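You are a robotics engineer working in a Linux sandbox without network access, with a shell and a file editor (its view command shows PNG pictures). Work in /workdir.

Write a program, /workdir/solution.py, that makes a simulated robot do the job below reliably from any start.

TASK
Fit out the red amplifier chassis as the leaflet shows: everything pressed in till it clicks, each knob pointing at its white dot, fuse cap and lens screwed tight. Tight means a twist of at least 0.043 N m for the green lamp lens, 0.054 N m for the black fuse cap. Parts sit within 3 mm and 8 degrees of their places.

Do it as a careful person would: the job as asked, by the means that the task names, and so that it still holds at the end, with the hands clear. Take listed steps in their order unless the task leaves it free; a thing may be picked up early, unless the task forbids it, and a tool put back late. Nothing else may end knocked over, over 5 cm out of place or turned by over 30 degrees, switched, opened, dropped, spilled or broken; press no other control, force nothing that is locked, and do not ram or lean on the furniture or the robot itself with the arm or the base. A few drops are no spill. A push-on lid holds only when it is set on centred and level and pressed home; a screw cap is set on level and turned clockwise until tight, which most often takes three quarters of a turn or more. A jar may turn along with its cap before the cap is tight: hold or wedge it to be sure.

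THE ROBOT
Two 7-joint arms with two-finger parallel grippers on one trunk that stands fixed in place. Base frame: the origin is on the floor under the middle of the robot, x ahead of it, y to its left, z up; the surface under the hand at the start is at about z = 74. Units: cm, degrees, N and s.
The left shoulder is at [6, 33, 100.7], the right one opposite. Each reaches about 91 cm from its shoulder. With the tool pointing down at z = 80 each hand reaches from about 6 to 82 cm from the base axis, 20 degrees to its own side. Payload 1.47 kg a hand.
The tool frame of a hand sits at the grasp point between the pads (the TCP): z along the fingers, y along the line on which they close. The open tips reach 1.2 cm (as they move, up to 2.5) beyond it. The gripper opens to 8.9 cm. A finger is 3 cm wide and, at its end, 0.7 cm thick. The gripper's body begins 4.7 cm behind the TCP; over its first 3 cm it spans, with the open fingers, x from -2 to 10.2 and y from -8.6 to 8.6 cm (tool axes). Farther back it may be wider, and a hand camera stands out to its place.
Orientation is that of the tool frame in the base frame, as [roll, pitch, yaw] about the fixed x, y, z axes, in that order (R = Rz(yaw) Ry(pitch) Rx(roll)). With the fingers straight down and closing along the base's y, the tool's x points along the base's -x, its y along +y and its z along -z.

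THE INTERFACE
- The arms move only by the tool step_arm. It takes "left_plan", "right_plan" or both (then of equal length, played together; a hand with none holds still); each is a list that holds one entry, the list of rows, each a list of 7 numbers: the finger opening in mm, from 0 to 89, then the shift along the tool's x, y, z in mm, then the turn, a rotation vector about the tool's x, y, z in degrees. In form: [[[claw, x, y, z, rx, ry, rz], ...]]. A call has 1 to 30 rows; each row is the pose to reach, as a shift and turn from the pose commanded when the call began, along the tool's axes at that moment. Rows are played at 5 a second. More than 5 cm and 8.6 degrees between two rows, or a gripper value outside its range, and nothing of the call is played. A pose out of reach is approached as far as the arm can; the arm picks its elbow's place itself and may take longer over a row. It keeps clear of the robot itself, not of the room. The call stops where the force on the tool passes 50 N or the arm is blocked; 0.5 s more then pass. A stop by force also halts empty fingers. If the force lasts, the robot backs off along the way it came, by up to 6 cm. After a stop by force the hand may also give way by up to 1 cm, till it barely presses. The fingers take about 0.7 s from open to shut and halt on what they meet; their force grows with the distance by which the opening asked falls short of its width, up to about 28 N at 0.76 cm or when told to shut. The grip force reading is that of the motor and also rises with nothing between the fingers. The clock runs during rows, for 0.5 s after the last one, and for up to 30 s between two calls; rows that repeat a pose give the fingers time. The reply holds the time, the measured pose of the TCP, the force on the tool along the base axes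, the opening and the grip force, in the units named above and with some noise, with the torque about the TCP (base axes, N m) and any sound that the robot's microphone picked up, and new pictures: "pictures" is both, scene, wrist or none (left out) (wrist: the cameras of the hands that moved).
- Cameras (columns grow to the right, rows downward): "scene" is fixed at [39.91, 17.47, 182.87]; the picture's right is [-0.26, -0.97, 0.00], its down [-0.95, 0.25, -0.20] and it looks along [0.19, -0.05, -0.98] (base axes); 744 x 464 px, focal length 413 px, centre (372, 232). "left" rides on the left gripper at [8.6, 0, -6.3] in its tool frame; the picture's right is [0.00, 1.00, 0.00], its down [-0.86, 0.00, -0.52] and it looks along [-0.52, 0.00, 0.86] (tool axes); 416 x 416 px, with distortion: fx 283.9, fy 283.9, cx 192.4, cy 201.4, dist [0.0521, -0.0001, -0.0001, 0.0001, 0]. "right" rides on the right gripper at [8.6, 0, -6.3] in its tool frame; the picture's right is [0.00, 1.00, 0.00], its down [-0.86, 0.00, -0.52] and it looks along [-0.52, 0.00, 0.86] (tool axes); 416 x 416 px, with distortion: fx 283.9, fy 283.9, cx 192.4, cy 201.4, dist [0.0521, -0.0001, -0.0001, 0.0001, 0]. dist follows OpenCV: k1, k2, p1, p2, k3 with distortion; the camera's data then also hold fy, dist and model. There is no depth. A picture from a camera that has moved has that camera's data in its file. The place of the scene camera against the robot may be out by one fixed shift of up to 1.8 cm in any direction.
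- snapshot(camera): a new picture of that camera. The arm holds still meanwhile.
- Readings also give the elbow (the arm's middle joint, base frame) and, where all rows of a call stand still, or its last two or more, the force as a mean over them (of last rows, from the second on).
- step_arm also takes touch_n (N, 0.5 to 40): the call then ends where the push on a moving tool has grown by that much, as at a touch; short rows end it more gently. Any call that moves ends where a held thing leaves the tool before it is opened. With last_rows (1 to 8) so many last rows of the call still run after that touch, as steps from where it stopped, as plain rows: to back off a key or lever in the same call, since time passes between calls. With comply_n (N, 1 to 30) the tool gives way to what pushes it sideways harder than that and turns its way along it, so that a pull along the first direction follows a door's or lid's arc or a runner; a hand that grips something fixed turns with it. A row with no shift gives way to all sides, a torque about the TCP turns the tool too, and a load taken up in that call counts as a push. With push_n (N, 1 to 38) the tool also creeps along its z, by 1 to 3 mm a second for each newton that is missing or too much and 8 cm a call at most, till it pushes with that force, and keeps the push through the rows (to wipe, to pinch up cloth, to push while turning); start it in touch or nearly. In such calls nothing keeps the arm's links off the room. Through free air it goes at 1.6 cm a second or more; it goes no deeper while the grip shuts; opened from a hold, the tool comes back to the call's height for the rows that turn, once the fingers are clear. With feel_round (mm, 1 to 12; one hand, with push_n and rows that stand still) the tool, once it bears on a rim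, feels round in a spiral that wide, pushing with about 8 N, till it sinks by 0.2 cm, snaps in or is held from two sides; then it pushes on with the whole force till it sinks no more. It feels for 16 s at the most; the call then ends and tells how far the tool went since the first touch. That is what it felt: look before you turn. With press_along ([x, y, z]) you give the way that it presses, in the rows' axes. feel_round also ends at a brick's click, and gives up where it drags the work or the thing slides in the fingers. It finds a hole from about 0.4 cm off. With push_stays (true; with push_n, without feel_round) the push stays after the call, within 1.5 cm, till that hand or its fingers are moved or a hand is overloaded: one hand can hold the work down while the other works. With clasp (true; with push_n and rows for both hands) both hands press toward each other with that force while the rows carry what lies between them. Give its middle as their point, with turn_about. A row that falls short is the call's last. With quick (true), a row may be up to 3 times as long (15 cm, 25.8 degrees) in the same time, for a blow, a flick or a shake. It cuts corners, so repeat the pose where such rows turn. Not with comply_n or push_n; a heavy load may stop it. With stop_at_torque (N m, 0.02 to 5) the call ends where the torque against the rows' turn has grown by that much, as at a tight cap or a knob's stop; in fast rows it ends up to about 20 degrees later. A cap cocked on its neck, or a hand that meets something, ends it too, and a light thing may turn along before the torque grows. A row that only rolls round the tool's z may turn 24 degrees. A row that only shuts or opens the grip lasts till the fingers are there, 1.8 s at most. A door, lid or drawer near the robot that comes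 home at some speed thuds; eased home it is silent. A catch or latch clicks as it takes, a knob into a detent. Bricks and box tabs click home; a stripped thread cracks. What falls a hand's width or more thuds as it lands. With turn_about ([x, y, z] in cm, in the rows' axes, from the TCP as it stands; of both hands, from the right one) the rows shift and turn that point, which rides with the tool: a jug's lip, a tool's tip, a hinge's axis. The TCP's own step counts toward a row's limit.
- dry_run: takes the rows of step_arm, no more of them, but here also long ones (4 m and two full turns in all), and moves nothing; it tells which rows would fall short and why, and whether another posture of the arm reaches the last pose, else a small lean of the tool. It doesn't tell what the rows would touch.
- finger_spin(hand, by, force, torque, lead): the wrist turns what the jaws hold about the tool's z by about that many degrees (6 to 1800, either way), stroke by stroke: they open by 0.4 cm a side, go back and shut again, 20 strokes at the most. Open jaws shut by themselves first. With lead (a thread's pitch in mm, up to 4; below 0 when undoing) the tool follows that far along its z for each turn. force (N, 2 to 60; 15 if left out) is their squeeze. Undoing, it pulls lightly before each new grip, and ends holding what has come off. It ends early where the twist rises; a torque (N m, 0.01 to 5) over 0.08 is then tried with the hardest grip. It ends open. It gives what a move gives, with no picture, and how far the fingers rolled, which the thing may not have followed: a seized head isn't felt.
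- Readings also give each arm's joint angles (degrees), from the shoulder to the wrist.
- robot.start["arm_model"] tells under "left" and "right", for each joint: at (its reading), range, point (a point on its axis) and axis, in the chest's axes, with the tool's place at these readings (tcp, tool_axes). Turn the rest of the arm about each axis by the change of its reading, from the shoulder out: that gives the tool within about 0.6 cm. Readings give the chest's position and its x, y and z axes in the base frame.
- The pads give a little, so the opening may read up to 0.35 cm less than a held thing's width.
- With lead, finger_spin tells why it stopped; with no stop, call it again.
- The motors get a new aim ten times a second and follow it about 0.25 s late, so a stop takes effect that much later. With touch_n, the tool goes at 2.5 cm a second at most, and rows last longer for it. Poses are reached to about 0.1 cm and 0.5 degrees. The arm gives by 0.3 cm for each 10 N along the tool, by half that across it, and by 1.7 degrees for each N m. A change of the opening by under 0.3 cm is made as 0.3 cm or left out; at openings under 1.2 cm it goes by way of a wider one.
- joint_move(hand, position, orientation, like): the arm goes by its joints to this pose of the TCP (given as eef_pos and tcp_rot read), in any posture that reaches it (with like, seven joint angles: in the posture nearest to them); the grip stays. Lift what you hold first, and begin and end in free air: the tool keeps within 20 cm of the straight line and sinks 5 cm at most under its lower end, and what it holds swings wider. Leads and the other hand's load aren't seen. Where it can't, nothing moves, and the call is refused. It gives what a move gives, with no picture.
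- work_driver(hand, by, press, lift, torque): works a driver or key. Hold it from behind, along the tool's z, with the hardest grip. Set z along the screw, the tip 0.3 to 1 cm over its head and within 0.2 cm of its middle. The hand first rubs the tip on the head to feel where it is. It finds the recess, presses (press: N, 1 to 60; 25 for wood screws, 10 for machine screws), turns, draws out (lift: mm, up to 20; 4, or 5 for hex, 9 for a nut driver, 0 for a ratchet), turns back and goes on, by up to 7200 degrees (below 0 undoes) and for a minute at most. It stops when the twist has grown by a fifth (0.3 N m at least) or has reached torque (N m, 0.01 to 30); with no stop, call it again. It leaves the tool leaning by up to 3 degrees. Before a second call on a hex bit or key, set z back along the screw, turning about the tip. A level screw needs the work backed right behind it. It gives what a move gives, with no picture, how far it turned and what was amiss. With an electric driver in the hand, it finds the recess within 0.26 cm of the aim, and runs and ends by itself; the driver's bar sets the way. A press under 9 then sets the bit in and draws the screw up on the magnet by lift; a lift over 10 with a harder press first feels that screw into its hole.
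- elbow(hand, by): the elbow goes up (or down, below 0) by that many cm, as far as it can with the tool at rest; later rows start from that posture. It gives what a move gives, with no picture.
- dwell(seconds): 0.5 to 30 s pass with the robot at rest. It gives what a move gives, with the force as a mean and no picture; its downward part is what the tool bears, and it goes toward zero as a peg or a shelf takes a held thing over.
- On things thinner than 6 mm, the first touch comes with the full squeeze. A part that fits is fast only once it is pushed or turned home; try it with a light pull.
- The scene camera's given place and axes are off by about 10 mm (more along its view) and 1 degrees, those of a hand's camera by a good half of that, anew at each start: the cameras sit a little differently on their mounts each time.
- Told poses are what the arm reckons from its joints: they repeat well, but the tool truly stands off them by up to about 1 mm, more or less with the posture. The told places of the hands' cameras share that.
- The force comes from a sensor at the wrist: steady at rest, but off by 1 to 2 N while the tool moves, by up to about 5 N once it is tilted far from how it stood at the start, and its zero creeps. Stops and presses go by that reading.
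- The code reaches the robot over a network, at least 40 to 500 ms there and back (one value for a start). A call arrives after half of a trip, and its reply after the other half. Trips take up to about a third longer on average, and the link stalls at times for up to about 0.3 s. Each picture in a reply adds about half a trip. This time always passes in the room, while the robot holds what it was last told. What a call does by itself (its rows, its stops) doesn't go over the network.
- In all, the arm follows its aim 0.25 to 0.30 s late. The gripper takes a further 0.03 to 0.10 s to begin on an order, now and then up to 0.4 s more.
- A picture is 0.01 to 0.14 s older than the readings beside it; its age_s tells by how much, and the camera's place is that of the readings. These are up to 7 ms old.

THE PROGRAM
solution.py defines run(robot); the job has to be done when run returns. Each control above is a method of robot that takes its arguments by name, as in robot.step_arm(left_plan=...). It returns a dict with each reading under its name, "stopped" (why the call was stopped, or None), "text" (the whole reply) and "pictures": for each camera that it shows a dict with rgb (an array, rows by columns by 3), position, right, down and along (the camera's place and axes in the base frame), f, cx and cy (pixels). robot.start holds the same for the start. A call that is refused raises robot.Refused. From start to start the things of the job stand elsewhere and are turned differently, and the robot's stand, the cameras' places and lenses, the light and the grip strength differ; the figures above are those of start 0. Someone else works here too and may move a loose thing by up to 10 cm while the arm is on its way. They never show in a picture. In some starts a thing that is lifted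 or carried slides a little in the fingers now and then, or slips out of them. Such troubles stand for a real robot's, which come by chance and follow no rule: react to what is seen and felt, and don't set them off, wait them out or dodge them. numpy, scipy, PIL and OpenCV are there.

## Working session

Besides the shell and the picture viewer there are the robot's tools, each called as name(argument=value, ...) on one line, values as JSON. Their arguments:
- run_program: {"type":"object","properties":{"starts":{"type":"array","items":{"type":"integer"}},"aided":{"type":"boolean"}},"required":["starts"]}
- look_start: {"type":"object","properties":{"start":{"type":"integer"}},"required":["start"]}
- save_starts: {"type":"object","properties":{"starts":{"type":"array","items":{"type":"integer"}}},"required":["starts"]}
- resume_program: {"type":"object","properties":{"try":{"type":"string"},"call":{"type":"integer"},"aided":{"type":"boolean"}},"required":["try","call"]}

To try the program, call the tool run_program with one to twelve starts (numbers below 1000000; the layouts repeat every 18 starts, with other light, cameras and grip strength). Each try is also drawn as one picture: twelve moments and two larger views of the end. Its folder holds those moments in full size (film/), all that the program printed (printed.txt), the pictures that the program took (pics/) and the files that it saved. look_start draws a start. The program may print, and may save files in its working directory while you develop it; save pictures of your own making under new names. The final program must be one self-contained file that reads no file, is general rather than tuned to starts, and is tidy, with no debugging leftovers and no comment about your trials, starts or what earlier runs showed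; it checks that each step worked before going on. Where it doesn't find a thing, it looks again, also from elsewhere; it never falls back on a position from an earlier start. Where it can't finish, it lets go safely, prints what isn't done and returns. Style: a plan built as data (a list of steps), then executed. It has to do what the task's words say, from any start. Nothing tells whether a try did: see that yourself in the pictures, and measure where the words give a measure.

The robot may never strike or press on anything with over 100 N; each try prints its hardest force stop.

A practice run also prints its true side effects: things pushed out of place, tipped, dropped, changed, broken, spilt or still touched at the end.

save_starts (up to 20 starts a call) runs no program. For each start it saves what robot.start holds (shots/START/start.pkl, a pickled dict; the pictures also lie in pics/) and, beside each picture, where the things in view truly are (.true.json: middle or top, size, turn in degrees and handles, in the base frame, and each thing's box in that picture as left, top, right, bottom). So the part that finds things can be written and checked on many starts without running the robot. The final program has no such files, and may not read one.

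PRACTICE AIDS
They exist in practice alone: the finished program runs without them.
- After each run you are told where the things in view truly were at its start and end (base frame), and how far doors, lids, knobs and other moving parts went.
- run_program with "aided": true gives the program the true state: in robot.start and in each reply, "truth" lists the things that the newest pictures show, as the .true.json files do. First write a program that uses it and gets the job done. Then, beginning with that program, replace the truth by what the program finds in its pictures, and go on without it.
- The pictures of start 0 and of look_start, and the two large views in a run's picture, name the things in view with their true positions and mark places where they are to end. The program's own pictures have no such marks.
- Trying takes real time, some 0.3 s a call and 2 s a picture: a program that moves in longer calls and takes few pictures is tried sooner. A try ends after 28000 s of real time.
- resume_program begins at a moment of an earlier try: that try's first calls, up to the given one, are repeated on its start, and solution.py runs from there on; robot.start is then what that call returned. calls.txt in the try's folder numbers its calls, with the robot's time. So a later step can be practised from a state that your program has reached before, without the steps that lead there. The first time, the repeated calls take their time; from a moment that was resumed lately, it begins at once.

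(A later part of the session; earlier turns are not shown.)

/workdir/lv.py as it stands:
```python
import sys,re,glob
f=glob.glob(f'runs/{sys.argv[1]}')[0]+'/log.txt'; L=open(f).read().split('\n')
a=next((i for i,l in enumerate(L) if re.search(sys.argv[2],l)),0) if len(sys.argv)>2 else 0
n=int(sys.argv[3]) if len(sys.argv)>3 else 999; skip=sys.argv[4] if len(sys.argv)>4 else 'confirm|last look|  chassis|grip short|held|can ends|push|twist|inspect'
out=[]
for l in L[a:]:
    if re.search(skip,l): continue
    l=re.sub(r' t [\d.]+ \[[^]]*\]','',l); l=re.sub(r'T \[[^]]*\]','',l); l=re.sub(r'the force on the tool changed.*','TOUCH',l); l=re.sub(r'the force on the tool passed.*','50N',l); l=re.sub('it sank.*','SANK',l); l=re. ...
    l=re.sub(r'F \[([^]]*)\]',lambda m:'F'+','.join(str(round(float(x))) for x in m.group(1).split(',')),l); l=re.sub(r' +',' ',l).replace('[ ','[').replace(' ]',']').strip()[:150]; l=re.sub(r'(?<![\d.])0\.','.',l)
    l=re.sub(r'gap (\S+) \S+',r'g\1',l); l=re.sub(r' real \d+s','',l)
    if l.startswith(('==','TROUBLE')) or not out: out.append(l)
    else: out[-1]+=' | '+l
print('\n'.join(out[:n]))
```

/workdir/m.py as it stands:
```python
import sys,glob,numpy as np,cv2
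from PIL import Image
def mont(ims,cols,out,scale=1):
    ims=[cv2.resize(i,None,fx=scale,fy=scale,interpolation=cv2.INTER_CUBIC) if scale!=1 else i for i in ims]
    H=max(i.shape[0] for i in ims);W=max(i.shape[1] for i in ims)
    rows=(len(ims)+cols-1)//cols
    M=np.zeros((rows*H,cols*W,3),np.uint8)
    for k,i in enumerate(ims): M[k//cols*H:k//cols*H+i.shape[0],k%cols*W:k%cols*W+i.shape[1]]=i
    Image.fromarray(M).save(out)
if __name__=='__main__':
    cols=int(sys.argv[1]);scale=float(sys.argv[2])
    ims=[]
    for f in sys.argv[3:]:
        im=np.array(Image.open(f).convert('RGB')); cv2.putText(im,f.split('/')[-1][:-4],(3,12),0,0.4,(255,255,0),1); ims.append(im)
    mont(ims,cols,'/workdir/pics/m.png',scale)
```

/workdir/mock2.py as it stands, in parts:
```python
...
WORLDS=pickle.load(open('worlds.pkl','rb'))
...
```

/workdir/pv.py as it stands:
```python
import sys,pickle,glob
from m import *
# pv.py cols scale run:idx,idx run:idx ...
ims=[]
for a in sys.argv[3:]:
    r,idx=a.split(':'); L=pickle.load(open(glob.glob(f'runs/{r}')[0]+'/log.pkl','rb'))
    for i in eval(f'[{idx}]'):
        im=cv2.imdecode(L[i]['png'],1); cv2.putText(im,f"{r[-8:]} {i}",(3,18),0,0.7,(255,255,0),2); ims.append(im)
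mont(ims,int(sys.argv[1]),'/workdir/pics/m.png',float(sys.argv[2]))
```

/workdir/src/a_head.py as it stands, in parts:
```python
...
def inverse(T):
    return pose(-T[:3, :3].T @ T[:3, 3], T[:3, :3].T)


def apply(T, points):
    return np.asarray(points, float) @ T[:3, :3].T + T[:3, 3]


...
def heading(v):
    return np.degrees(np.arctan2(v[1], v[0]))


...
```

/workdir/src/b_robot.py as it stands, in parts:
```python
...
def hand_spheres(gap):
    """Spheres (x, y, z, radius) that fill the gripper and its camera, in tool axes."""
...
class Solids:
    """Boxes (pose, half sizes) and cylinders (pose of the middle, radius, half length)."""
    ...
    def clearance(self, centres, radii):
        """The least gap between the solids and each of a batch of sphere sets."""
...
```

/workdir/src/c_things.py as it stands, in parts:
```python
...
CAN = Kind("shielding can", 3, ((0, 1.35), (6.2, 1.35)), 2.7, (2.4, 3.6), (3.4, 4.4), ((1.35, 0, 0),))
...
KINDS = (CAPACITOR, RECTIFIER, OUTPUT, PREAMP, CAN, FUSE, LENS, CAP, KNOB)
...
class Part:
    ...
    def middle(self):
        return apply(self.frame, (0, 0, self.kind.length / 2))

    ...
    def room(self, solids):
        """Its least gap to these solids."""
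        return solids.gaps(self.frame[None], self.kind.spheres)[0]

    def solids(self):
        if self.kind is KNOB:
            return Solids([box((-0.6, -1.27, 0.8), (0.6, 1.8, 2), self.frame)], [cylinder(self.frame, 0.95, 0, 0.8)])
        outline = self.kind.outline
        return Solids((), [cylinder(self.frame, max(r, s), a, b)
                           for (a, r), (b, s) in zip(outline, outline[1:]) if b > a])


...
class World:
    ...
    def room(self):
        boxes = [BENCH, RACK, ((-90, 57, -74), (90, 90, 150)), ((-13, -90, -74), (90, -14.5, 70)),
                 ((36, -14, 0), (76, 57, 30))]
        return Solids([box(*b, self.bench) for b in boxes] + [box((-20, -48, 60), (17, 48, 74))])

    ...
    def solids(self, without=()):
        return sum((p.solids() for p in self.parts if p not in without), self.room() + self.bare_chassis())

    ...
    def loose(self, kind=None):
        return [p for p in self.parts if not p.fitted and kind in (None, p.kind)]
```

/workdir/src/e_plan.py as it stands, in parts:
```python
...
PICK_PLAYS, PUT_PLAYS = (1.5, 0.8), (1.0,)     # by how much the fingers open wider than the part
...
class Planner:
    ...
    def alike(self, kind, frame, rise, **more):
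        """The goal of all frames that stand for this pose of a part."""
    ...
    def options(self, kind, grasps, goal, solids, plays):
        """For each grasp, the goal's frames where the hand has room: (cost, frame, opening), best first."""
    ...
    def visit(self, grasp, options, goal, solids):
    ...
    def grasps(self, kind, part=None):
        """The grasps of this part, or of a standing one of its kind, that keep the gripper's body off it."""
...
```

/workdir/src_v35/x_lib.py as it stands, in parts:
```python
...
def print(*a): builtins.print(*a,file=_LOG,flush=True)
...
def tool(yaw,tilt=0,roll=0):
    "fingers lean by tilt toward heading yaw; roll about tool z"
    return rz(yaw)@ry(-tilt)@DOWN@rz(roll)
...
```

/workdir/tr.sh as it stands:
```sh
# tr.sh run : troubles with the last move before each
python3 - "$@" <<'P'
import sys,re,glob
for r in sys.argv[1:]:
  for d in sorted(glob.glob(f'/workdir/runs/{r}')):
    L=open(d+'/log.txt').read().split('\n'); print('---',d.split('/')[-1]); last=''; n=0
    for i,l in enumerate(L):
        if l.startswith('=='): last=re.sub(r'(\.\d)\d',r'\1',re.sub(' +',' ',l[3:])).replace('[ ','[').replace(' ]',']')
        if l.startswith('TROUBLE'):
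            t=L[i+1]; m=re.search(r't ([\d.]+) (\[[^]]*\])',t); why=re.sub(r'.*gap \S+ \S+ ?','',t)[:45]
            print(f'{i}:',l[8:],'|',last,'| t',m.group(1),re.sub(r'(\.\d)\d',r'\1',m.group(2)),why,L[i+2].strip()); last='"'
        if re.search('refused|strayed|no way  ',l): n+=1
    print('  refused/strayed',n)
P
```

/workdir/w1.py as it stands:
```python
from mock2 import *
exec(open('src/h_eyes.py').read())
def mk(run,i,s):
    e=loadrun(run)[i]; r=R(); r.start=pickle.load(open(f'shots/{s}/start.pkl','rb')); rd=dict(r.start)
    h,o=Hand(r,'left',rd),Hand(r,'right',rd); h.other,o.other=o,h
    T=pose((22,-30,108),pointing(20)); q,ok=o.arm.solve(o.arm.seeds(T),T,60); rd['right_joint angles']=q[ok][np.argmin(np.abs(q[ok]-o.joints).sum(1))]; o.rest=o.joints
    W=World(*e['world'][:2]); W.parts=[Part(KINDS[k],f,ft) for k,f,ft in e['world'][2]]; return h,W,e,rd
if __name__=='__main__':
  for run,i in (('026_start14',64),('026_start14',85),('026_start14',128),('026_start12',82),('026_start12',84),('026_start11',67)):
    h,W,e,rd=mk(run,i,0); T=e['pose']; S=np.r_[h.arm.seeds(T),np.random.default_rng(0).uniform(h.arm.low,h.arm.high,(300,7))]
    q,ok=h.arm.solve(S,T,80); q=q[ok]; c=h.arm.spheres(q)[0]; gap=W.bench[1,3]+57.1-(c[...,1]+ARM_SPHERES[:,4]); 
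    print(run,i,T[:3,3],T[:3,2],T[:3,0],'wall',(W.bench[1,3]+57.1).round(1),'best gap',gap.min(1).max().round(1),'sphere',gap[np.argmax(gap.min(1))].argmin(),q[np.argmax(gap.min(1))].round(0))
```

run_program(starts=[99,100,101,102,103,94], aided=true)

```text
start 99: the program ran to its end; ended at 2455 s after 1545 calls; force stops 0; side effects: none; picture: runs/036_start99/film.png
truly, at the start (base frame, cm): red amplifier chassis middle [83.6, 15.5, 79.5], turned -78.0 degrees; white cartridge fuse middle [62.5, -8.0, 75.6], turned -90.0 degrees; small preamp valve middle [57.8, 43.8, 75.0], turned 5.0 degrees; silver shielding can middle [50.5, 39.0, 75.3], turned 167.0 degrees; small preamp valve middle [58.6, 36.9, 75.0], turned 106.0 degrees; silver shielding can middle [53.3, 26.8, 77.1], turned -86.0 degrees; small preamp valve middle [64.9, 42.9, 75.0], turned -10.0 degrees; silver shielding can middle [52.6, 46.7, 75.3], turned 175.0 degrees; black-based output valve middle [62.5, 17.0, 78.8], turned -90.0 degrees; black-based output valve middle [62.5, 10.4, 78.8], turned -90.0 degrees; tan-based rectifier valve middle [65.7, -14.9, 75.8], turned 95.0 degrees; blue filter capacitor middle [62.5, -2.8, 78.1], turned -90.0 degrees; cream pointer knob middle [57.1, 21.7, 75.0], turned 81.0 degrees; cream pointer knob middle [53.7, 15.3, 75.0], turned 123.0 degrees; cream pointer knob middle [54.9, 11.1, 75.0], turned -96.0 degrees; cream pointer knob middle [54.9, 6.1, 75.0], turned -56.0 degrees
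truly, at the end (base frame, cm): red amplifier chassis middle [83.6, 15.5, 79.5], turned -78.0 degrees; silver shielding can middle [81.6, 27.1, 83.1], turned -171.0 degrees; small preamp valve middle [82.9, 21.0, 82.9], turned -174.0 degrees; silver shielding can middle [82.9, 21.0, 83.1], turned 142.0 degrees; black-based output valve middle [84.6, 13.6, 84.3], turned -88.0 degrees; black-based output valve middle [86.1, 6.3, 84.3], turned -101.0 degrees; tan-based rectifier valve middle [87.8, -1.5, 85.2], turned 141.0 degrees; blue filter capacitor middle [86.8, 33.0, 83.6], turned -58.0 degrees; cream pointer knob middle [78.5, 10.4, 81.1], turned -77.0 degrees; cream pointer knob middle [77.3, 15.8, 81.1], turned -77.0 degrees; cream pointer knob middle [74.9, 26.8, 81.1], turned -78.0 degrees; cream pointer knob middle [76.1, 21.3, 81.1], turned -78.0 degrees; green lamp lens middle [79.7, 3.4, 81.0], turned -44.0 degrees; black fuse cap middle [81.1, -3.0, 82.4], turned 51.0 degrees

start 100: the program ran to its end; ended at 2201 s after 1460 calls; force stops 0; side effects: none; picture: runs/036_start100/film.png
truly, at the start (base frame, cm): red amplifier chassis middle [82.1, 17.4, 79.5], turned -90.0 degrees; white cartridge fuse middle [62.5, -3.0, 75.6], turned -90.0 degrees; small preamp valve middle [52.0, 34.1, 75.0], turned 67.0 degrees; silver shielding can middle [58.9, 44.5, 75.3], turned 123.0 degrees; small preamp valve middle [51.8, 48.3, 75.0], turned 69.0 degrees; silver shielding can middle [64.0, 44.7, 75.3], turned -67.0 degrees; small preamp valve middle [51.6, 19.4, 75.0], turned 75.0 degrees; silver shielding can middle [57.4, 38.7, 75.3], turned -141.0 degrees; black-based output valve middle [62.5, 22.0, 78.8], turned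 -90.0 degrees; black-based output valve middle [69.5, -11.4, 75.6], turned -152.0 degrees; tan-based rectifier valve middle [62.5, 8.8, 79.7], turned -90.0 degrees; blue filter capacitor middle [59.7, -10.0, 75.7], turned 35.0 degrees; cream pointer knob middle [54.7, 27.9, 75.0], turned -68.0 degrees; cream pointer knob middle [55.5, 21.5, 75.0], turned -109.0 degrees; cream pointer knob middle [55.2, 16.3, 75.0], turned -89.0 degrees; cream pointer knob middle [54.0, 9.9, 75.0], turned -66.0 degrees
truly, at the end (base frame, cm): red amplifier chassis middle [82.2, 17.4, 79.5], turned -90.0 degrees; silver shielding can middle [82.7, 35.4, 83.1], turned -179.0 degrees; small preamp valve middle [82.7, 23.0, 82.9], turned 153.0 degrees; silver shielding can middle [82.7, 23.0, 83.1], turned 172.0 degrees; silver shielding can middle [82.7, 29.2, 83.1], turned 165.0 degrees; black-based output valve middle [82.6, 7.9, 84.3], turned -96.0 degrees; black-based output valve middle [82.7, 15.4, 84.3], turned -171.0 degrees; tan-based rectifier valve middle [82.6, -0.1, 85.2], turned -91.0 degrees; blue filter capacitor middle [89.0, 33.9, 83.7], turned 155.0 degrees; cream pointer knob middle [76.0, 19.1, 81.1], turned -90.0 degrees; cream pointer knob middle [76.0, 24.7, 81.1], turned -90.0 degrees; cream pointer knob middle [76.0, 13.5, 81.1], turned -90.0 degrees; cream pointer knob middle [76.0, 30.3, 81.1], turned -90.0 degrees; cream pointer knob middle [76.0, 35.9, 81.1], turned -90.0 degrees; green lamp lens middle [75.7, 6.4, 81.0], turned 110.0 degrees; black fuse cap middle [75.7, -0.1, 82.2], turned -16.0 degrees

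start 101: the program ran to its end; ended at 2374 s after 1364 calls; force stops 0; side effects: none; picture: runs/036_start101/film.png
truly, at the start (base frame, cm): red amplifier chassis middle [74.1, 7.9, 79.5], turned -101.0 degrees; white cartridge fuse middle [52.5, -8.0, 75.6], turned -90.0 degrees; small preamp valve middle [52.5, 33.5, 77.7], turned -90.0 degrees; silver shielding can middle [45.4, 30.3, 75.3], turned 44.0 degrees; small preamp valve middle [52.5, 28.3, 77.7], turned -90.0 degrees; silver shielding can middle [48.2, 44.4, 75.3], turned -146.0 degrees; small preamp valve middle [42.7, 44.9, 75.0], turned -133.0 degrees; silver shielding can middle [66.5, 43.6, 75.3], turned 9.0 degrees; black-based output valve middle [52.5, 17.0, 78.8], turned -90.0 degrees; black-based output valve middle [52.5, 10.4, 78.8], turned -90.0 degrees; tan-based rectifier valve middle [52.5, 3.8, 79.7], turned -90.0 degrees; blue filter capacitor middle [52.5, -2.8, 78.1], turned -90.0 degrees; cream pointer knob middle [44.3, 21.8, 75.0], turned -28.0 degrees; cream pointer knob middle [45.0, 15.1, 75.0], turned -107.0 degrees; cream pointer knob middle [46.1, 10.9, 75.0], turned -85.0 degrees; cream pointer knob middle [46.3, 4.0, 75.0], turned 115.0 degrees
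truly, at the end (base frame, cm): red amplifier chassis middle [74.1, 7.9, 79.5], turned -101.0 degrees; silver shielding can middle [76.7, 19.4, 83.1], turned 168.0 degrees; silver shielding can middle [75.6, 13.3, 83.1], turned 149.0 degrees; silver shielding can middle [77.9, 25.5, 83.1], turned -170.0 degrees; black-based output valve middle [72.8, -1.5, 84.3], turned -99.0 degrees; black-based output valve middle [74.2, 5.8, 84.3], turned -86.0 degrees; tan-based rectifier valve middle [71.3, -9.4, 85.2], turned -91.0 degrees; blue filter capacitor middle [83.8, 22.9, 83.7], turned -106.0 degrees; cream pointer knob middle [68.3, 10.7, 81.1], turned -101.0 degrees; cream pointer knob middle [67.3, 5.2, 81.1], turned -101.0 degrees; cream pointer knob middle [69.4, 16.2, 81.1], turned -100.0 degrees; cream pointer knob middle [70.4, 21.7, 81.1], turned -101.0 degrees; cream pointer knob middle [71.4, 27.2, 81.1], turned -100.0 degrees; green lamp lens middle [65.8, -1.7, 81.0], turned -65.0 degrees; black fuse cap middle [64.6, -8.1, 82.2], turned 34.0 degrees

start 102: the program ran to its end; ended at 2931 s after 1969 calls; force stops 0; side effects: none; picture: runs/036_start102/film.png
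truly, at the start (base frame, cm): red amplifier chassis middle [74.6, 5.3, 79.5], turned -105.0 degrees; white cartridge fuse middle [52.5, -8.0, 75.6], turned -90.0 degrees; small preamp valve middle [63.3, 33.4, 75.0], turned 146.0 degrees; silver shielding can middle [42.3, 45.8, 75.3], turned -42.0 degrees; small preamp valve middle [52.5, 28.3, 77.7], turned -90.0 degrees; silver shielding can middle [43.2, 24.7, 75.3], turned -141.0 degrees; small preamp valve middle [68.5, 31.7, 75.0], turned -73.0 degrees; silver shielding can middle [47.9, 45.7, 75.3], turned 54.0 degrees; black-based output valve middle [52.5, 17.0, 78.8], turned -90.0 degrees; black-based output valve middle [52.5, 10.4, 78.8], turned -90.0 degrees; tan-based rectifier valve middle [41.5, 31.1, 75.8], turned -86.0 degrees; blue filter capacitor middle [49.2, -14.9, 75.7], turned -160.0 degrees; cream pointer knob middle [48.0, 20.8, 75.0], turned 147.0 degrees; cream pointer knob middle [45.1, 15.5, 75.0], turned -107.0 degrees; cream pointer knob middle [45.5, 11.4, 75.0], turned -82.0 degrees; cream pointer knob middle [46.0, 5.8, 75.0], turned -64.0 degrees
truly, at the end (base frame, cm): red amplifier chassis middle [74.6, 5.3, 79.5], turned -105.0 degrees; silver shielding can middle [76.5, 10.6, 83.1], turned 178.0 degrees; silver shielding can middle [78.1, 16.6, 83.1], turned 138.0 degrees; small preamp valve middle [76.5, 10.6, 82.9], turned 146.0 degrees; silver shielding can middle [79.7, 22.6, 83.1], turned 172.0 degrees; black-based output valve middle [72.6, -4.0, 84.3], turned -100.0 degrees; black-based output valve middle [74.5, 3.2, 84.3], turned -88.0 degrees; tan-based rectifier valve middle [70.7, -11.7, 85.3], turned 160.0 degrees; blue filter capacitor middle [85.4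, 19.4, 83.7], turned 124.0 degrees; cream pointer knob middle [73.4, 24.8, 81.1], turned -105.0 degrees; cream pointer knob middle [67.6, 3.1, 81.1], turned -105.0 degrees; cream pointer knob middle [69.1, 8.5, 81.1], turned -105.0 degrees; cream pointer knob middle [71.9, 19.3, 81.1], turned -105.0 degrees; cream pointer knob middle [70.5, 13.9, 81.1], turned -105.0 degrees; green lamp lens middle [65.6, -3.7, 81.0], turned 62.0 degrees; black fuse cap middle [63.9, -10.0, 82.2], turned -93.0 degrees

start 103: the program ran to its end; ended at 1646 s after 1183 calls; force stops 0; side effects: none; picture: runs/036_start103/film.png
truly, at the start (base frame, cm): red amplifier chassis middle [74.0, 23.7, 79.5], turned -92.0 degrees; white cartridge fuse middle [52.5, 2.0, 75.6], turned -90.0 degrees; small preamp valve middle [47.3, 39.0, 75.0], turned 124.0 degrees; silver shielding can middle [46.6, 43.4, 75.3], turned -165.0 degrees; small preamp valve middle [48.6, 26.3, 75.0], turned 92.0 degrees; silver shielding can middle [66.9, 52.2, 75.3], turned -8.0 degrees; small preamp valve middle [41.2, 34.0, 75.0], turned 107.0 degrees; silver shielding can middle [42.1, 56.7, 75.3], turned 44.0 degrees; black-based output valve middle [51.3, 53.1, 75.5], turned 120.0 degrees; black-based output valve middle [52.5, 20.4, 78.8], turned -90.0 degrees; tan-based rectifier valve middle [54.4, -6.0, 75.8], turned -123.0 degrees; blue filter capacitor middle [44.5, -8.8, 75.7], turned -93.0 degrees; cream pointer knob middle [58.6, 37.5, 75.0], turned -21.0 degrees; cream pointer knob middle [44.6, 26.6, 75.0], turned 180.0 degrees; cream pointer knob middle [46.6, 16.7, 75.0], turned -84.0 degrees; cream pointer knob middle [42.2, 20.2, 75.0], turned 93.0 degrees
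truly, at the end (base frame, cm): red amplifier chassis middle [74.1, 23.7, 79.5], turned -92.0 degrees; small preamp valve middle [75.1, 41.6, 82.9], turned -172.0 degrees; silver shielding can middle [75.1, 41.6, 83.1], turned 174.0 degrees; small preamp valve middle [74.7, 29.2, 82.9], turned -138.0 degrees; silver shielding can middle [74.9, 35.4, 83.1], turned -163.0 degrees; small preamp valve middle [74.9, 35.4, 82.8], turned -179.0 degrees; silver shielding can middle [42.2, 56.9, 75.3], turned -105.0 degrees; black-based output valve middle [74.5, 21.6, 84.3], turned 147.0 degrees; black-based output valve middle [74.3, 14.2, 84.3], turned -90.0 degrees; tan-based rectifier valve middle [74.1, 6.2, 85.2], turned 143.0 degrees; blue filter capacitor middle [81.3, 40.0, 83.6], turned -179.0 degrees; cream pointer knob middle [58.6, 37.5, 75.0], turned -21.0 degrees; cream pointer knob middle [44.4, 26.6, 75.0], turned -179.0 degrees; cream pointer knob middle [46.6, 16.7, 75.0], turned -84.0 degrees; cream pointer knob middle [42.2, 20.2, 75.0], turned 93.0 degrees; cream pointer knob middle [44.2, 11.2, 75.0], turned -123.0 degrees
Stopped: the hand has no way to the shielding can. Not done: shielding can 3, fuse, lamp lens, fuse cap, knob 1, knob 2, knob 3, knob 4, knob 5.

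start 94: the program ran to its end; ended at 2542 s after 1730 calls; force stops 0; side effects: none; picture: runs/036_start94/film.png
truly, at the start (base frame, cm): red amplifier chassis middle [77.8, 13.5, 79.5], turned -90.0 degrees; white cartridge fuse middle [62.5, -8.0, 75.6], turned -90.0 degrees; small preamp valve middle [71.2, 38.7, 75.0], turned -160.0 degrees; silver shielding can middle [56.9, 23.0, 75.3], turned 171.0 degrees; small preamp valve middle [52.3, 28.6, 75.0], turned 85.0 degrees; silver shielding can middle [64.5, 40.2, 75.3], turned 42.0 degrees; small preamp valve middle [57.3, 46.7, 75.0], turned 145.0 degrees; silver shielding can middle [56.0, 38.2, 75.3], turned -150.0 degrees; black-based output valve middle [62.5, 17.0, 78.8], turned -90.0 degrees; black-based output valve middle [62.5, 10.4, 78.8], turned -90.0 degrees; tan-based rectifier valve middle [57.7, -10.3, 75.8], turned 8.0 degrees; blue filter capacitor middle [69.5, -15.9, 75.7], turned -78.0 degrees; cream pointer knob middle [58.3, 32.0, 75.0], turned -167.0 degrees; cream pointer knob middle [55.5, 16.8, 75.0], turned -99.0 degrees; cream pointer knob middle [54.3, 12.4, 75.0], turned -72.0 degrees; cream pointer knob middle [52.7, 5.7, 75.0], turned 168.0 degrees
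truly, at the end (base frame, cm): red amplifier chassis middle [77.8, 13.5, 79.5], turned -90.0 degrees; silver shielding can middle [78.3, 25.3, 83.1], turned 175.0 degrees; silver shielding can middle [78.3, 31.5, 83.1], turned -176.0 degrees; small preamp valve middle [78.3, 19.1, 82.9], turned -162.0 degrees; silver shielding can middle [78.3, 19.1, 83.1], turned 154.0 degrees; black-based output valve middle [78.3, 4.0, 84.3], turned -96.0 degrees; black-based output valve middle [78.3, 11.5, 84.3], turned -86.0 degrees; tan-based rectifier valve middle [78.3, -4.0, 85.2], turned 108.0 degrees; blue filter capacitor middle [84.6, 30.0, 83.7], turned 178.0 degrees; cream pointer knob middle [71.6, 26.4, 81.1], turned -91.0 degrees; cream pointer knob middle [71.6, 15.2, 81.1], turned -90.0 degrees; cream pointer knob middle [71.6, 9.6, 81.1], turned -90.0 degrees; cream pointer knob middle [71.7, 32.0, 81.1], turned -90.0 degrees; cream pointer knob middle [71.6, 20.8, 81.1], turned -91.0 degrees; green lamp lens middle [71.4, 2.5, 81.0], turned 19.0 degrees; black fuse cap middle [71.4, -4.0, 82.2], turned -84.0 degrees
```

```bash
cd /workdir; sh tr.sh '036*'; python3 lv.py 036_start99 "^== fuse cap" 45 "push|confirm|chassis" | cut -c1-170
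```

```text
--- 036_start100
  refused/strayed 6
--- 036_start101
  refused/strayed 3
--- 036_start102
185: the shielding can has been moved | shielding can [43.1 24.6 75.4] l 72 -> seat [78.0 16.5 80.0]  | t 912.5 [39.5, 24.9, 87.8]  #90
207: the fingers met something beside the shielding can | shielding can [46.2 24.6 75.4] l 72 -> seat [78.0 16.5 80.0]  | t 1106.4 [47.0, 25.1, 77.6] the force on the tool changed by as much as w #122
228: the fingers met something beside the shielding can | shielding can [46.2 24.6 75.4] l 72 -> seat [78.0 16.5 80.0]  | t 1288.6 [46.9, 25.0, 77.6] the force on the tool changed by as much as w #154
249: the fingers met something beside the shielding can | shielding can [46.2 24.6 75.4] l 72 -> seat [78.0 16.5 80.0]  | t 1465.5 [47.0, 25.0, 77.6] the force on the tool changed by as much as w #186
  refused/strayed 4
--- 036_start103
193: the fingers met something beside the shielding can | shielding can [42.0 56.7 75.2] l 120wt-42 -> bench [62.9 50.4 75.2]  | t 1055.2 [40.4, 55.3, 77.5] the force on the tool changed by as much as w #98
225: the hand has no way to the shielding can | " | t 1216.8 [61.0, 31.1, 94.9]  #126
241: the hand has no way to the shielding can | " | t 1356.6 [61.0, 31.2, 94.9]  #154
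257: the hand has no way to the shielding can | " | t 1491.1 [61.0, 31.2, 94.9]  #182
273: the hand has no way to the shielding can | " | t 1630.8 [60.9, 31.2, 94.9]  #210
  refused/strayed 18
--- 036_start94
271: the fuse cap is not between the pads | fuse cap [52.4 -11.3 75.2] s 15 -> seat [71.4 -3.9 81.0] 60 | t 1567.2 [52.6, -11.6, 77.5]  #127
  refused/strayed 2
--- 036_start99
  refused/strayed 1
== fuse cap [55.88 -10.34 75.22] s 40 -> seat [81.23 -2.91 81.07] 60 | last look .93 [.16 .] | grip short F0,0,1 g2.07 | held #121 err | touch [-.03 .01 .41] F0,0,2 g2.07
== knob [54.76 5.97 75.02] s 0 -> seat [73.52 32.26 80.12] | last look 1.04 [.04 .] | grip short F0,0,1 g1.2 | held #127 err [.02 .05 -.02] tilt 1 | touch [-.02 .02 .78] 
== knob [54.78 11.13 75.02] s 0 -> seat [74.72 26.79 80.12] | last look 1.03 [.04 1.25] | grip short F-1,0,1 g1.2 | held #133 err [.11 .08 -.01] tilt 0 | touch [.07 -. .0
== knob [56.03 -6.02 75.02] s 0 -> seat [75.92 21.32 80.12] | last look 1.02 [.04 .62] | grip short F-1,0,1 g1.2 | held #139 err [1.26 -5.51 .03] tilt 0 | touch [.03 -. .
== knob [54. 15.45 75.02] s 8 -> seat [77.11 15.85 80.12] | last look 1.0 [.04 .63] | grip short F-1,0,1 g1.2 | held #145 err [.06 .08 .04] tilt 1 | touch [-.06 .01 .07] 
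== knob [57.41 21.78 75.02] s 15 -> seat [78.31 10.38 80.12] | last look .97 [.04 .62] | grip short F-1,0,2 g1.2 | held #151 err [-.04 .03 .01] tilt 0 | touch [-.08 .01 .
```

```bash
cd /workdir && grep -n "^==\|TROUBLE\|slid\|found" runs/036_start103/log.txt | cut -c1-170 | tail -32
```

```text
4:   found 18 weakest [('lamp lens', 0.97, '#25 err '), ('preamp valve', 0.85, '#25 err [-0.05  0.05 -0.09]')]
5:   found 0 weakest []
16:== filter capacitor [44.58 -8.62 75.66] l 45 -> seat [81.34 40.08 79.91] 
36:== rectifier valve [54.48 -5.79 75.74] l 45 -> seat [74.1   6.27 79.91] 
57:== output valve [52.52 20.43 78.71] s 8 -> seat [74.32 14.26 79.91] 
78:== output valve [51.28 53.21 75.43] l 105 -> bench [48.9  51.24 75.55] 
85:== output valve [44.85 49.56 75.43] l 45t8 -> seat [74.53 21.76 79.91] 
105:== preamp valve [47.24 39.06 74.91] l 52 -> seat [75.08 41.75 79.86] 
121:== preamp valve [41.13 34.01 74.91] l 52 -> seat [74.91 35.56 79.86] 
138:== preamp valve [48.62 26.4  74.91] l 52wt-25 -> bench [59.6  53.59 74.91] 
144:== preamp valve [57.12 52.59 74.91] l 45 -> seat [74.74 29.36 79.86] 
161:== shielding can [46.59 43.44 75.26] l 72 -> seat [75.08 41.75 79.86] 
178:== shielding can [66.86 52.69 75.26] l 45t-16 -> seat [74.91 35.56 79.86] 
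193:== shielding can [42.04 56.77 75.26] l 120wt-42 -> bench [62.91 50.49 75.26] 
194:TROUBLE the fingers met something beside the shielding can
205:   found 9 weakest [('shielding can', 0.98, '#121 err [-0.    0.03 -0.04]'), ('lamp lens', 0.96, '#121 err ')]
206:   found 0 weakest []
226:TROUBLE the hand has no way to the shielding can
237:   found 9 weakest [('knob', 1.0, '#149 err [-0.04  0.12 -0.09]'), ('lamp lens', 0.99, '#149 err ')]
238:   found 0 weakest []
242:TROUBLE the hand has no way to the shielding can
253:   found 9 weakest [('lamp lens', 0.98, '#177 err '), ('shielding can', 0.97, '#177 err [-0.04  0.05 -0.04]')]
254:   found 0 weakest []
258:TROUBLE the hand has no way to the shielding can
269:   found 9 weakest [('lamp lens', 0.97, '#205 err '), ('shielding can', 0.95, '#205 err [-0.    0.03 -0.04]')]
270:   found 0 weakest []
274:TROUBLE the hand has no way to the shielding can
```

```bash
cd /workdir && grep -A32 "^== fuse cap" runs/036_start99/log.txt | cut -c1-170 | head -24; grep -A8 "^== fuse \[" runs/036_start99/log.txt | cut -c1-170; grep -h "turned" runs/03[046]*/log.txt | tr -d '\n' | sed 's/  turned//g'; echo; sed -n 190,204p runs/036_start103/log.txt | cut -c1-200; python3 pv.py 4 0.9 036_start103:96,97,98,117 036_start102:89,121,122,153
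```

```text
== fuse cap [ 55.88 -10.34  75.22] s 40 -> seat [81.23 -2.91 81.07] 60
  last look 0.93 [0.16 0.  ]
  confirm 0.89 [0. 0.] 0.0 #120 err 
  grip short t 1656.6 [55.49, -9.95, 77.59] F [-0.1, -0.4, 1.1] T [0.11, 0.08, 0.02] gap 2.07 27.4 
  held #121 err 
  touch [-0.03  0.01  0.41] t 1673.8 [80.65, -2.91, 85.05] F [0.2, 0.2, 1.5] T [0.0, 0.07, -0.02] gap 2.07 27.8 the force on the tool changed by as much as was as
  stop 27 t 1678.4 [80.73, -2.69, 85.01] F [-1.3, -0.1, 0.2] T [0.06, 0.05, 0.0] gap 2.07 27.6 the torque grew by the amount asked; the commanded
    twist 0.049
    twist 0.023
    twist 0.004
    twist 0.043
    twist 0.042
    twist 0.07
    twist 0.044
    twist 0.032
    twist 0.059
    twist 0.049
    twist 0.049
    twist 0.053
    twist 0.061
    twist 0.044
    twist 0.064
    twist 0.039
    twist 0.064
== fuse [62.61 -7.96 75.62] s 30 -> seat [81.23 -2.91 79.87] 
  last look 1.12 [0.03 0.  ]
  confirm 1.13 [0. 0.] 0.0 #108 err [0.11 0.04 0.02]
  grip short t 1218.4 [62.22, -7.67, 78.86] F [0.1, -0.5, 0.4] T [0.06, 0.06, 0.01] gap 0.65 27.7 
  held #109 err [ 0.11  0.04 -0.01] tilt 1
  touch [-0.02 -0.01 -0.07] t 1236.6 [80.76, -2.69, 84.64] F [0.0, -1.5, 1.4] T [0.05, 0.03, 0.03] gap 0.65 26.9 the force on the tool changed by as much as was as
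  inspect #110 0.52 [0.08 0.  ]
  RESULT fuse #110 err [ 0.13 -0.01  0.07] tilt 0 yaw -1 real 1043s
  chassis (array([0.02, 0.  ]), np.float64(0.02)) err [0.03 0.04] 0.4
 1087 1079 1065 1068 1070 1092 1086 1078 1025 1083 1049 1067 1079 1071 1066 1073 1234 1066 1072 1063 1073 1058 1065 1064 1079 1069 1099 1066 1069 1063 1065 592
  RESULT shielding can 2 #93 err [ 0.01  0.16 -0.14] tilt 0 yaw -71 real 814s
  chassis (array([-0.01, -0.05]), np.float64(0.05)) err [-0.12  0.08] 0.4
  confirm 0.86 [-0.    0.02] 0.4 #96 err [-0.06  0.07 -0.04]
== shielding can [42.04 56.77 75.26] l 120wt-42 -> bench [62.91 50.49 75.26] 
TROUBLE the fingers met something beside the shielding can
  then t 1055.2 [40.41, 55.33, 77.55] F [-1.7, -0.9, 3.3] T [-0.08, 0.06, -0.04] gap 3.44 0.0 the force on the tool changed by as much as was as
      #98
  chassis (array([-0.06, -0.03]), np.float64(0.01)) err [-0.12  0.08] 0.4
  inspect #100 0.57 [0.03 0.  ]
  inspect #101 0.39 [0.42 0.  ]
  inspect #102 0.23 [0.06 0.  ]
  inspect #103 0.26 [0.03 0.  ]
  inspect #104 0.29 [0.04 0.  ]
  inspect #105 0.6 [0.06 0.  ]
  inspect #106 0.6 [0.06 0.  ]
```

View /workdir/pics/m.png

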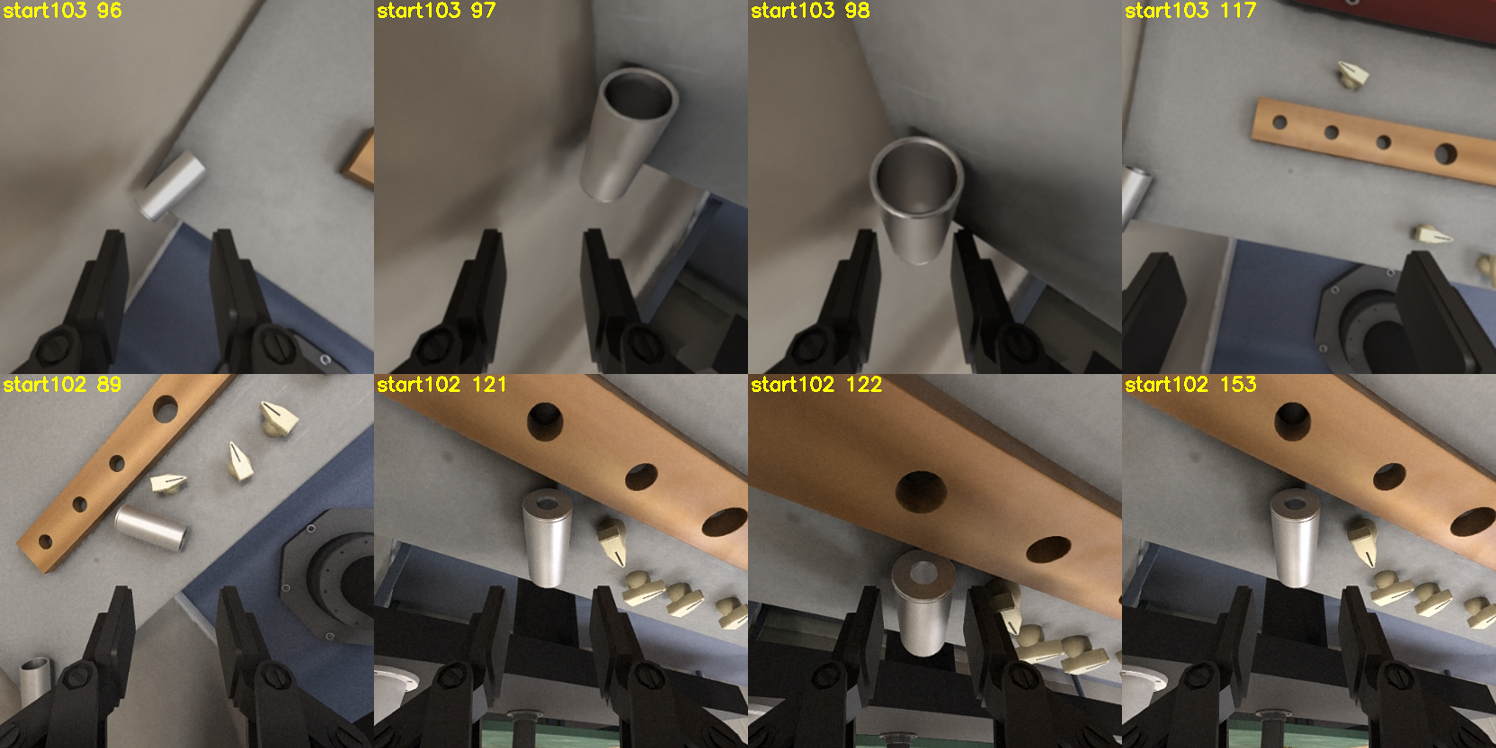

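```bash
cd /workdir && grep -A200 "^== fuse cap" runs/036_start99/log.txt | sed '/RESULT/q' | cut -c1-150 | sed 's/    twist / /' | awk '{ if ($0 ~ /^ [-0-9]/) printf "%s",$0; else print "\n"$0 }' | grep -v '^$' | sed 's/the torque.*//' | tail -22; echo; grep -A1 "TROUBLE the fingers" runs/036_start102/log.txt | grep then | cut -c1-130; for r in 036_start100 036_start101 036_start102 036_start94 036_start99 034_start93 034_start95 034_start96 034_start98 034_start92; do echo $r; grep -A400 "^== lamp lens.*seat" runs/$r/log.txt | sed '/RESULT fuse cap/q' | grep "^== \|stop\|twist\|turned" | sed 's/^== \(.*\) \[.*\] s \([0-9]*\) .*\] /\n\1 lean \2 sweep /; s/  stop \([0-9]*\).*/ |\1:/; s/    twist 0\./ ./; s/    twist -0\./ -./' | tr -d '\n' | sed 's/fuse cap/\nfuse cap/g' | cut -c1-330; echo; done
```

```text
== fuse cap [ 55.88 -10.34  75.22] s 40 -> seat [81.23 -2.91 81.07] 60
  last look 0.93 [0.16 0.  ]
  confirm 0.89 [0. 0.] 0.0 #120 err 
  grip short t 1656.6 [55.49, -9.95, 77.59] F [-0.1, -0.4, 1.1] T [0.11, 0.08, 0.02] gap 2.07 27.4 
  held #121 err 
  touch [-0.03  0.01  0.41] t 1673.8 [80.65, -2.91, 85.05] F [0.2, 0.2, 1.5] T [0.0, 0.07, -0.02] gap 2.07 27.8 the force on the tool changed by as mu
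  stop 27 t 1678.4 [80.73, -2.69, 85.01] F [-1.3, -0.1, 0.2] T [0.06, 0.05, 0.0] gap 2.07 27.6 
 0.049 0.023 0.004 0.043 0.042 0.07 0.044 0.032 0.059 0.049 0.049 0.053 0.061 0.044 0.064 0.039 0.064 0.085 0.102 0.093 0.072 0.086 0.081 0.072 0.06 0.071 0.086 0.07 0.049 0.069
  stop 592 t 1959.4 [80.72, -2.73, 84.51] F [-1.7, 0.7, 1.2] T [0.02, 0.1, -0.02] gap 2.03 25.3 
 0.032 0.061 0.069 0.069 0.068 0.046 0.048 0.096 0.096 0.086 0.1 0.132
  turned 592
  inspect #122 0.64 [0.11 0.  ]
  RESULT fuse cap #122 err  real 1878s

  then t 1106.4 [47.05, 25.13, 77.61] F [-0.9, -0.6, 1.1] T [0.13, -0.13, 0.0] gap 4.15 0.0 the force on the tool changed by as mu
  then t 1288.6 [46.98, 25.06, 77.61] F [-0.8, -0.6, 0.8] T [0.12, -0.12, -0.01] gap 4.23 0.1 the force on the tool changed by as 
  then t 1465.5 [47.02, 25.09, 77.61] F [-0.8, -0.4, 0.6] T [0.1, -0.14, 0.01] gap 4.15 0.0 the force on the tool changed by as mu
036_start100
lamp lens lean 15 sweep 60 |1065: .055 .048 .055 .045 .06 .219  turned 1065
fuse cap lean 18 sweep 60 |1064: .042 .066 .061 .06 .079 .067 .047 .041 .092 .132  turned 1064

036_start101
lamp lens lean 15 sweep 60 |1079: .203  turned 1079
fuse cap lean 8 sweep 60 |1069: .055 .055 .058 .051 .041 -.001 -.074 -.078 -.064 -.004 .032 .079 .22  turned 1069

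036_start102
lamp lens lean 15 sweep 60 |1099: .308  turned 1099
fuse cap lean 8 sweep 60 |1066: .079 .09 .059 .093 .091 .036 .145  turned 1066

036_start94
lamp lens lean 15 sweep 60 |1069: .072 .074 .148  turned 1069
fuse cap lean 15 sweep 60
fuse cap lean 40 sweep 60 |900: -.04 -.038 -.019 -.054 -.043 -.018 -.023 -.04 -.048 -.049 -.045 -.034 -.06 -.077 -.068 -.058 -.091 -.066 -.071 -.056 -.074 -.059 -.056 -.072 -.07 -.062 -.077 -.089 -.062 -.076 |1063: .028 .053 .052 .061 .054 .052 .066 -.005 -.004 .07 -.031 .009 -.075 -.095 -.015 -.003 -.058 -.019 .088 .169  turned

036_start99
lamp lens lean 26 sweep 60 |1065: .027 .047 .07 .077 .07 .093 -.033 .0 -.049 .011 -.01 .133  turned 1065
fuse cap lean 40 sweep 60 |27: .049 .023 .004 .043 .042 .07 .044 .032 .059 .049 .049 .053 .061 .044 .064 .039 .064 .085 .102 .093 .072 .086 .081 .072 .06 .071 .086 .07 .049 .069 |592: .032 .061 .069 .069 .068 .046 .048 .096 .096 .086 .1 .132  turned 592

034_start93
lamp lens lean 15 sweep 60 |1079: .032 .058 .144  turned 1079
fuse cap lean 8 sweep 60 |1071: .053 .039 .022 .002 .032 .036 .013 -.08 -.054 -.043 .022 .084 .178  turned 1071

034_start95
lamp lens lean 50 sweep 60 |56: -.009 -.027 -.028 -.036 -.033 -.042 -.021 -.027 -.064 -.039 -.039 -.038 -.063 -.041 -.073 -.05 -.027 -.052 -.047 -.027 -.051 -.043 -.043 -.02 -.033 -.039 -.047 -.028 -.008 -.025 |167: .025 .013 -.01 -.0 -.001 -.003 -.013 -.036 -.039 -.054 -.036 -.025 -.033 -.046 -.061 -.057 -.038 -.08 -.052 -.068 
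fuse cap lean 8 sweep 60 |1066: .077 .083 .086 .076 .079 .143  turned 1066

034_start96
lamp lens lean 15 sweep 60 |1072: .072 .085 .325  turned 1072
fuse cap lean 18 sweep 60 |1063: .068 .062 .071 .082 .085 .082 .062 -.04 -.05 .077 .073 .072 .072 .088 .147  turned 1063

034_start98
lamp lens lean 15 sweep 60 |1073: .07 .066 .177  turned 1073
fuse cap lean 15 sweep 60 |1058: .088 .099 .103 .103 .103 .219  turned 1058

034_start92
lamp lens lean 18 sweep 20 |1049: .047 -.006 .153  turned 1049
fuse cap lean 22 sweep 30 |1067: .037 .01 .033 .06 .05 .063 .05 .057 .063 .15  turned 1067
```

```bash
cd /workdir && cat > w20.py <<'P'
from w1 import *
for run,i,s in (('036_start102',122,12),('036_start103',98,13)):
    h,W,e,rd=mk(run,i,s); T=e['pose']; S=hand_spheres(e['gap']); C=apply(T,S[:,:3])
    print(run,T.round(2),e['gap'],'bench',W.bench[:3,3],heading(W.bench[:3,0]))
    for n,so in [(p.kind.name+str(p.middle.round(1))+str(round(heading(p.frame[:3,1]))),p.solids()) for p in W.parts]+[(f'room{k}',Solids([b])) for k,b in enumerate(W.room().boxes)]:
        g=np.array([so.clearance(C[None,k:k+1],S[k:k+1,3])[0] for k in range(len(S))])
        if g.min()<1.5: print('  ',n,g.min().round(2),g.argmin(),S[g.argmin()],C[g.argmin()])
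    print([(x['name'][:12],x['centre'],x['yaw']) for x in e['truth'] if np.linalg.norm(np.subtract(x['centre'],T[:3,3]))<8])
P
python3 w20.py; grep -n "" runs/036_start101/calls.txt | sed -n '1,2p'; grep -B3 -A14 "stop 1069" runs/036_start101/log.txt | cut -c1-150 | grep -v twist;  grep -A6 "^== lamp" runs/036_start101/log.txt | cut -c1-150
```

```text
036_start102 [[ 0.83  0.48 -0.27 46.95]
 [ 0.45 -0.88 -0.15 25.11]
 [-0.31  0.   -0.95 77.64]
 [ 0.    0.    0.    1.  ]] 4.15 bench [52.46 -8.08 74.14] -1.6982267890461908e-17
   knob[48.1 21.  75.1]-123 0.19 31 [0.38 2.48 1.42 0.4 ] [48.06 22.89 76.17]
   shielding can[46.2 24.7 75.5]119 0.71 30 [0.4  2.43 2.02 0.35] [47.89 22.85 75.6 ]
   room0 0.85 15 [ 1.2  -2.43  2.02  0.35] [46.23 27.48 75.34]
   room1 1.28 37 [1.05 2.58 0.67 0.5 ] [48.87 23.22 76.68]
[('silver shiel', [46.2, 24.7, 75.4], 119.0), ('cream pointe', [48.0, 20.7, 75.0], 147.0)]
036_start103 [[ 0.92 -0.19 -0.34 40.41]
 [ 0.1  -0.72  0.68 55.33]
 [-0.37 -0.67 -0.65 77.55]
 [ 0.    0.    0.    1.  ]] 3.44 bench [52.51  2.07 73.91] 0.07499999999999989
   shielding can[42.  56.8 75.3]-104 0.25 35 [1.2  2.07 2.09 0.35] [40.41 55.39 74.37]
   room0 0.35 35 [1.2  2.07 2.09 0.35] [40.41 55.39 74.37]
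   room2 0.32 15 [ 1.2  -2.07  2.09  0.35] [41.19 58.38 77.13]
[('silver shiel', [42.2, 56.9, 75.3], -105.0)]
1:1 1.5 s step_arm
2:2 3.6 s joint_move
  grip short t 1566.2 [48.64, -11.92, 77.57] F [0.7, -0.3, -0.1] T [0.04, 0.1, 0.01] gap 2.07 27.9 
  held #114 err 
  touch [-0.   -0.01  0.44] t 1583.3 [64.64, -8.24, 85.06] F [0.3, -0.5, 0.0] T [0.0, -0.04, 0.02] gap 2.07 27.2 the force on the tool changed by as m
  stop 1069 t 1840.2 [64.59, -8.31, 84.61] F [0.3, -0.3, -0.4] T [-0.03, 0.06, -0.09] gap 2.0 27.4 the torque grew by the amount asked; the commanded
  turned 1069
== lamp lens [44.88 -5.05 75.04] s 15 -> seat [65.67 -1.79 80.24] 60
  last look 0.9 [0.22 0.  ]
  confirm 1.04 [ 0.02 -0.02] 0.0 #107 err 
  grip short t 1230.4 [45.06, -5.33, 77.23] F [1.3, -0.5, 1.0] T [0.0, 0.11, -0.02] gap 2.07 27.3 
  held #108 err 
  touch [-0.02  0.01  0.39] t 1246.5 [65.94, -1.86, 83.67] F [0.4, 0.0, -0.2] T [-0.04, -0.01, 0.02] gap 2.07 27.5 the force on the tool changed by as
  stop 1079 t 1502.9 [65.81, -1.94, 83.22] F [0.8, -0.4, -0.2] T [0.07, 0.06, -0.07] gap 2.07 28.0 the torque grew by the amount asked; the commanded
```

```bash
cd /workdir && cat > w21.py <<'P'
from w1 import *
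h,W,e,rd=mk('036_start103',126,13); PL=Planner(h,W)
part=[p for p in W.loose(CAN)][0]; print(part.middle, apply(inverse(W.bench),part.middle), part.frame[:3,2])
solids=W.solids([part]); src=PL.alike(CAN,part.frame,5.0); G=PL.grasps(CAN,part)
O=PL.options(CAN,G,src,solids,PICK_PLAYS)
print(len(G),sum(map(bool,O)))
for g,o in zip(G,O):
    if o: print(round(g.cost,1),g.width,g.tool[:3,3],g.tool[:3,2],[(round(c,1),round(np.degrees(np.arcsin(f[2,1]))),gp) for c,f,gp in o],PL.visit(g,o,src,solids) is not None)
for s in (13,):
    B,C,P=WORLDS[s]; print([apply(inverse(B),Part(KINDS[k],f).middle) for k,f,ft in P if KINDS[k] is CAN])
P
python3 w21.py; OMP_NUM_THREADS=1 python3 mock2.py 13
```

```text
[42.2  56.93 75.26] [-10.24  54.88   1.35] [-0.97  0.25  0.  ]
152 0
[array([14.38, 50.28,  1.35]), array([-5.88, 41.4 ,  1.35]), array([-10.36,  54.7 ,   1.35])]
L13:  capa45 rec45 out8 out[105>bel]45 pre52 pre52 pre[52wt-25>bel]45 can52t-8 can72 can[Et-33>bel]45 fuse0 lens15/60 cap8/60 knob0 knob0 knob0 knob0 knob0 (22s)
```

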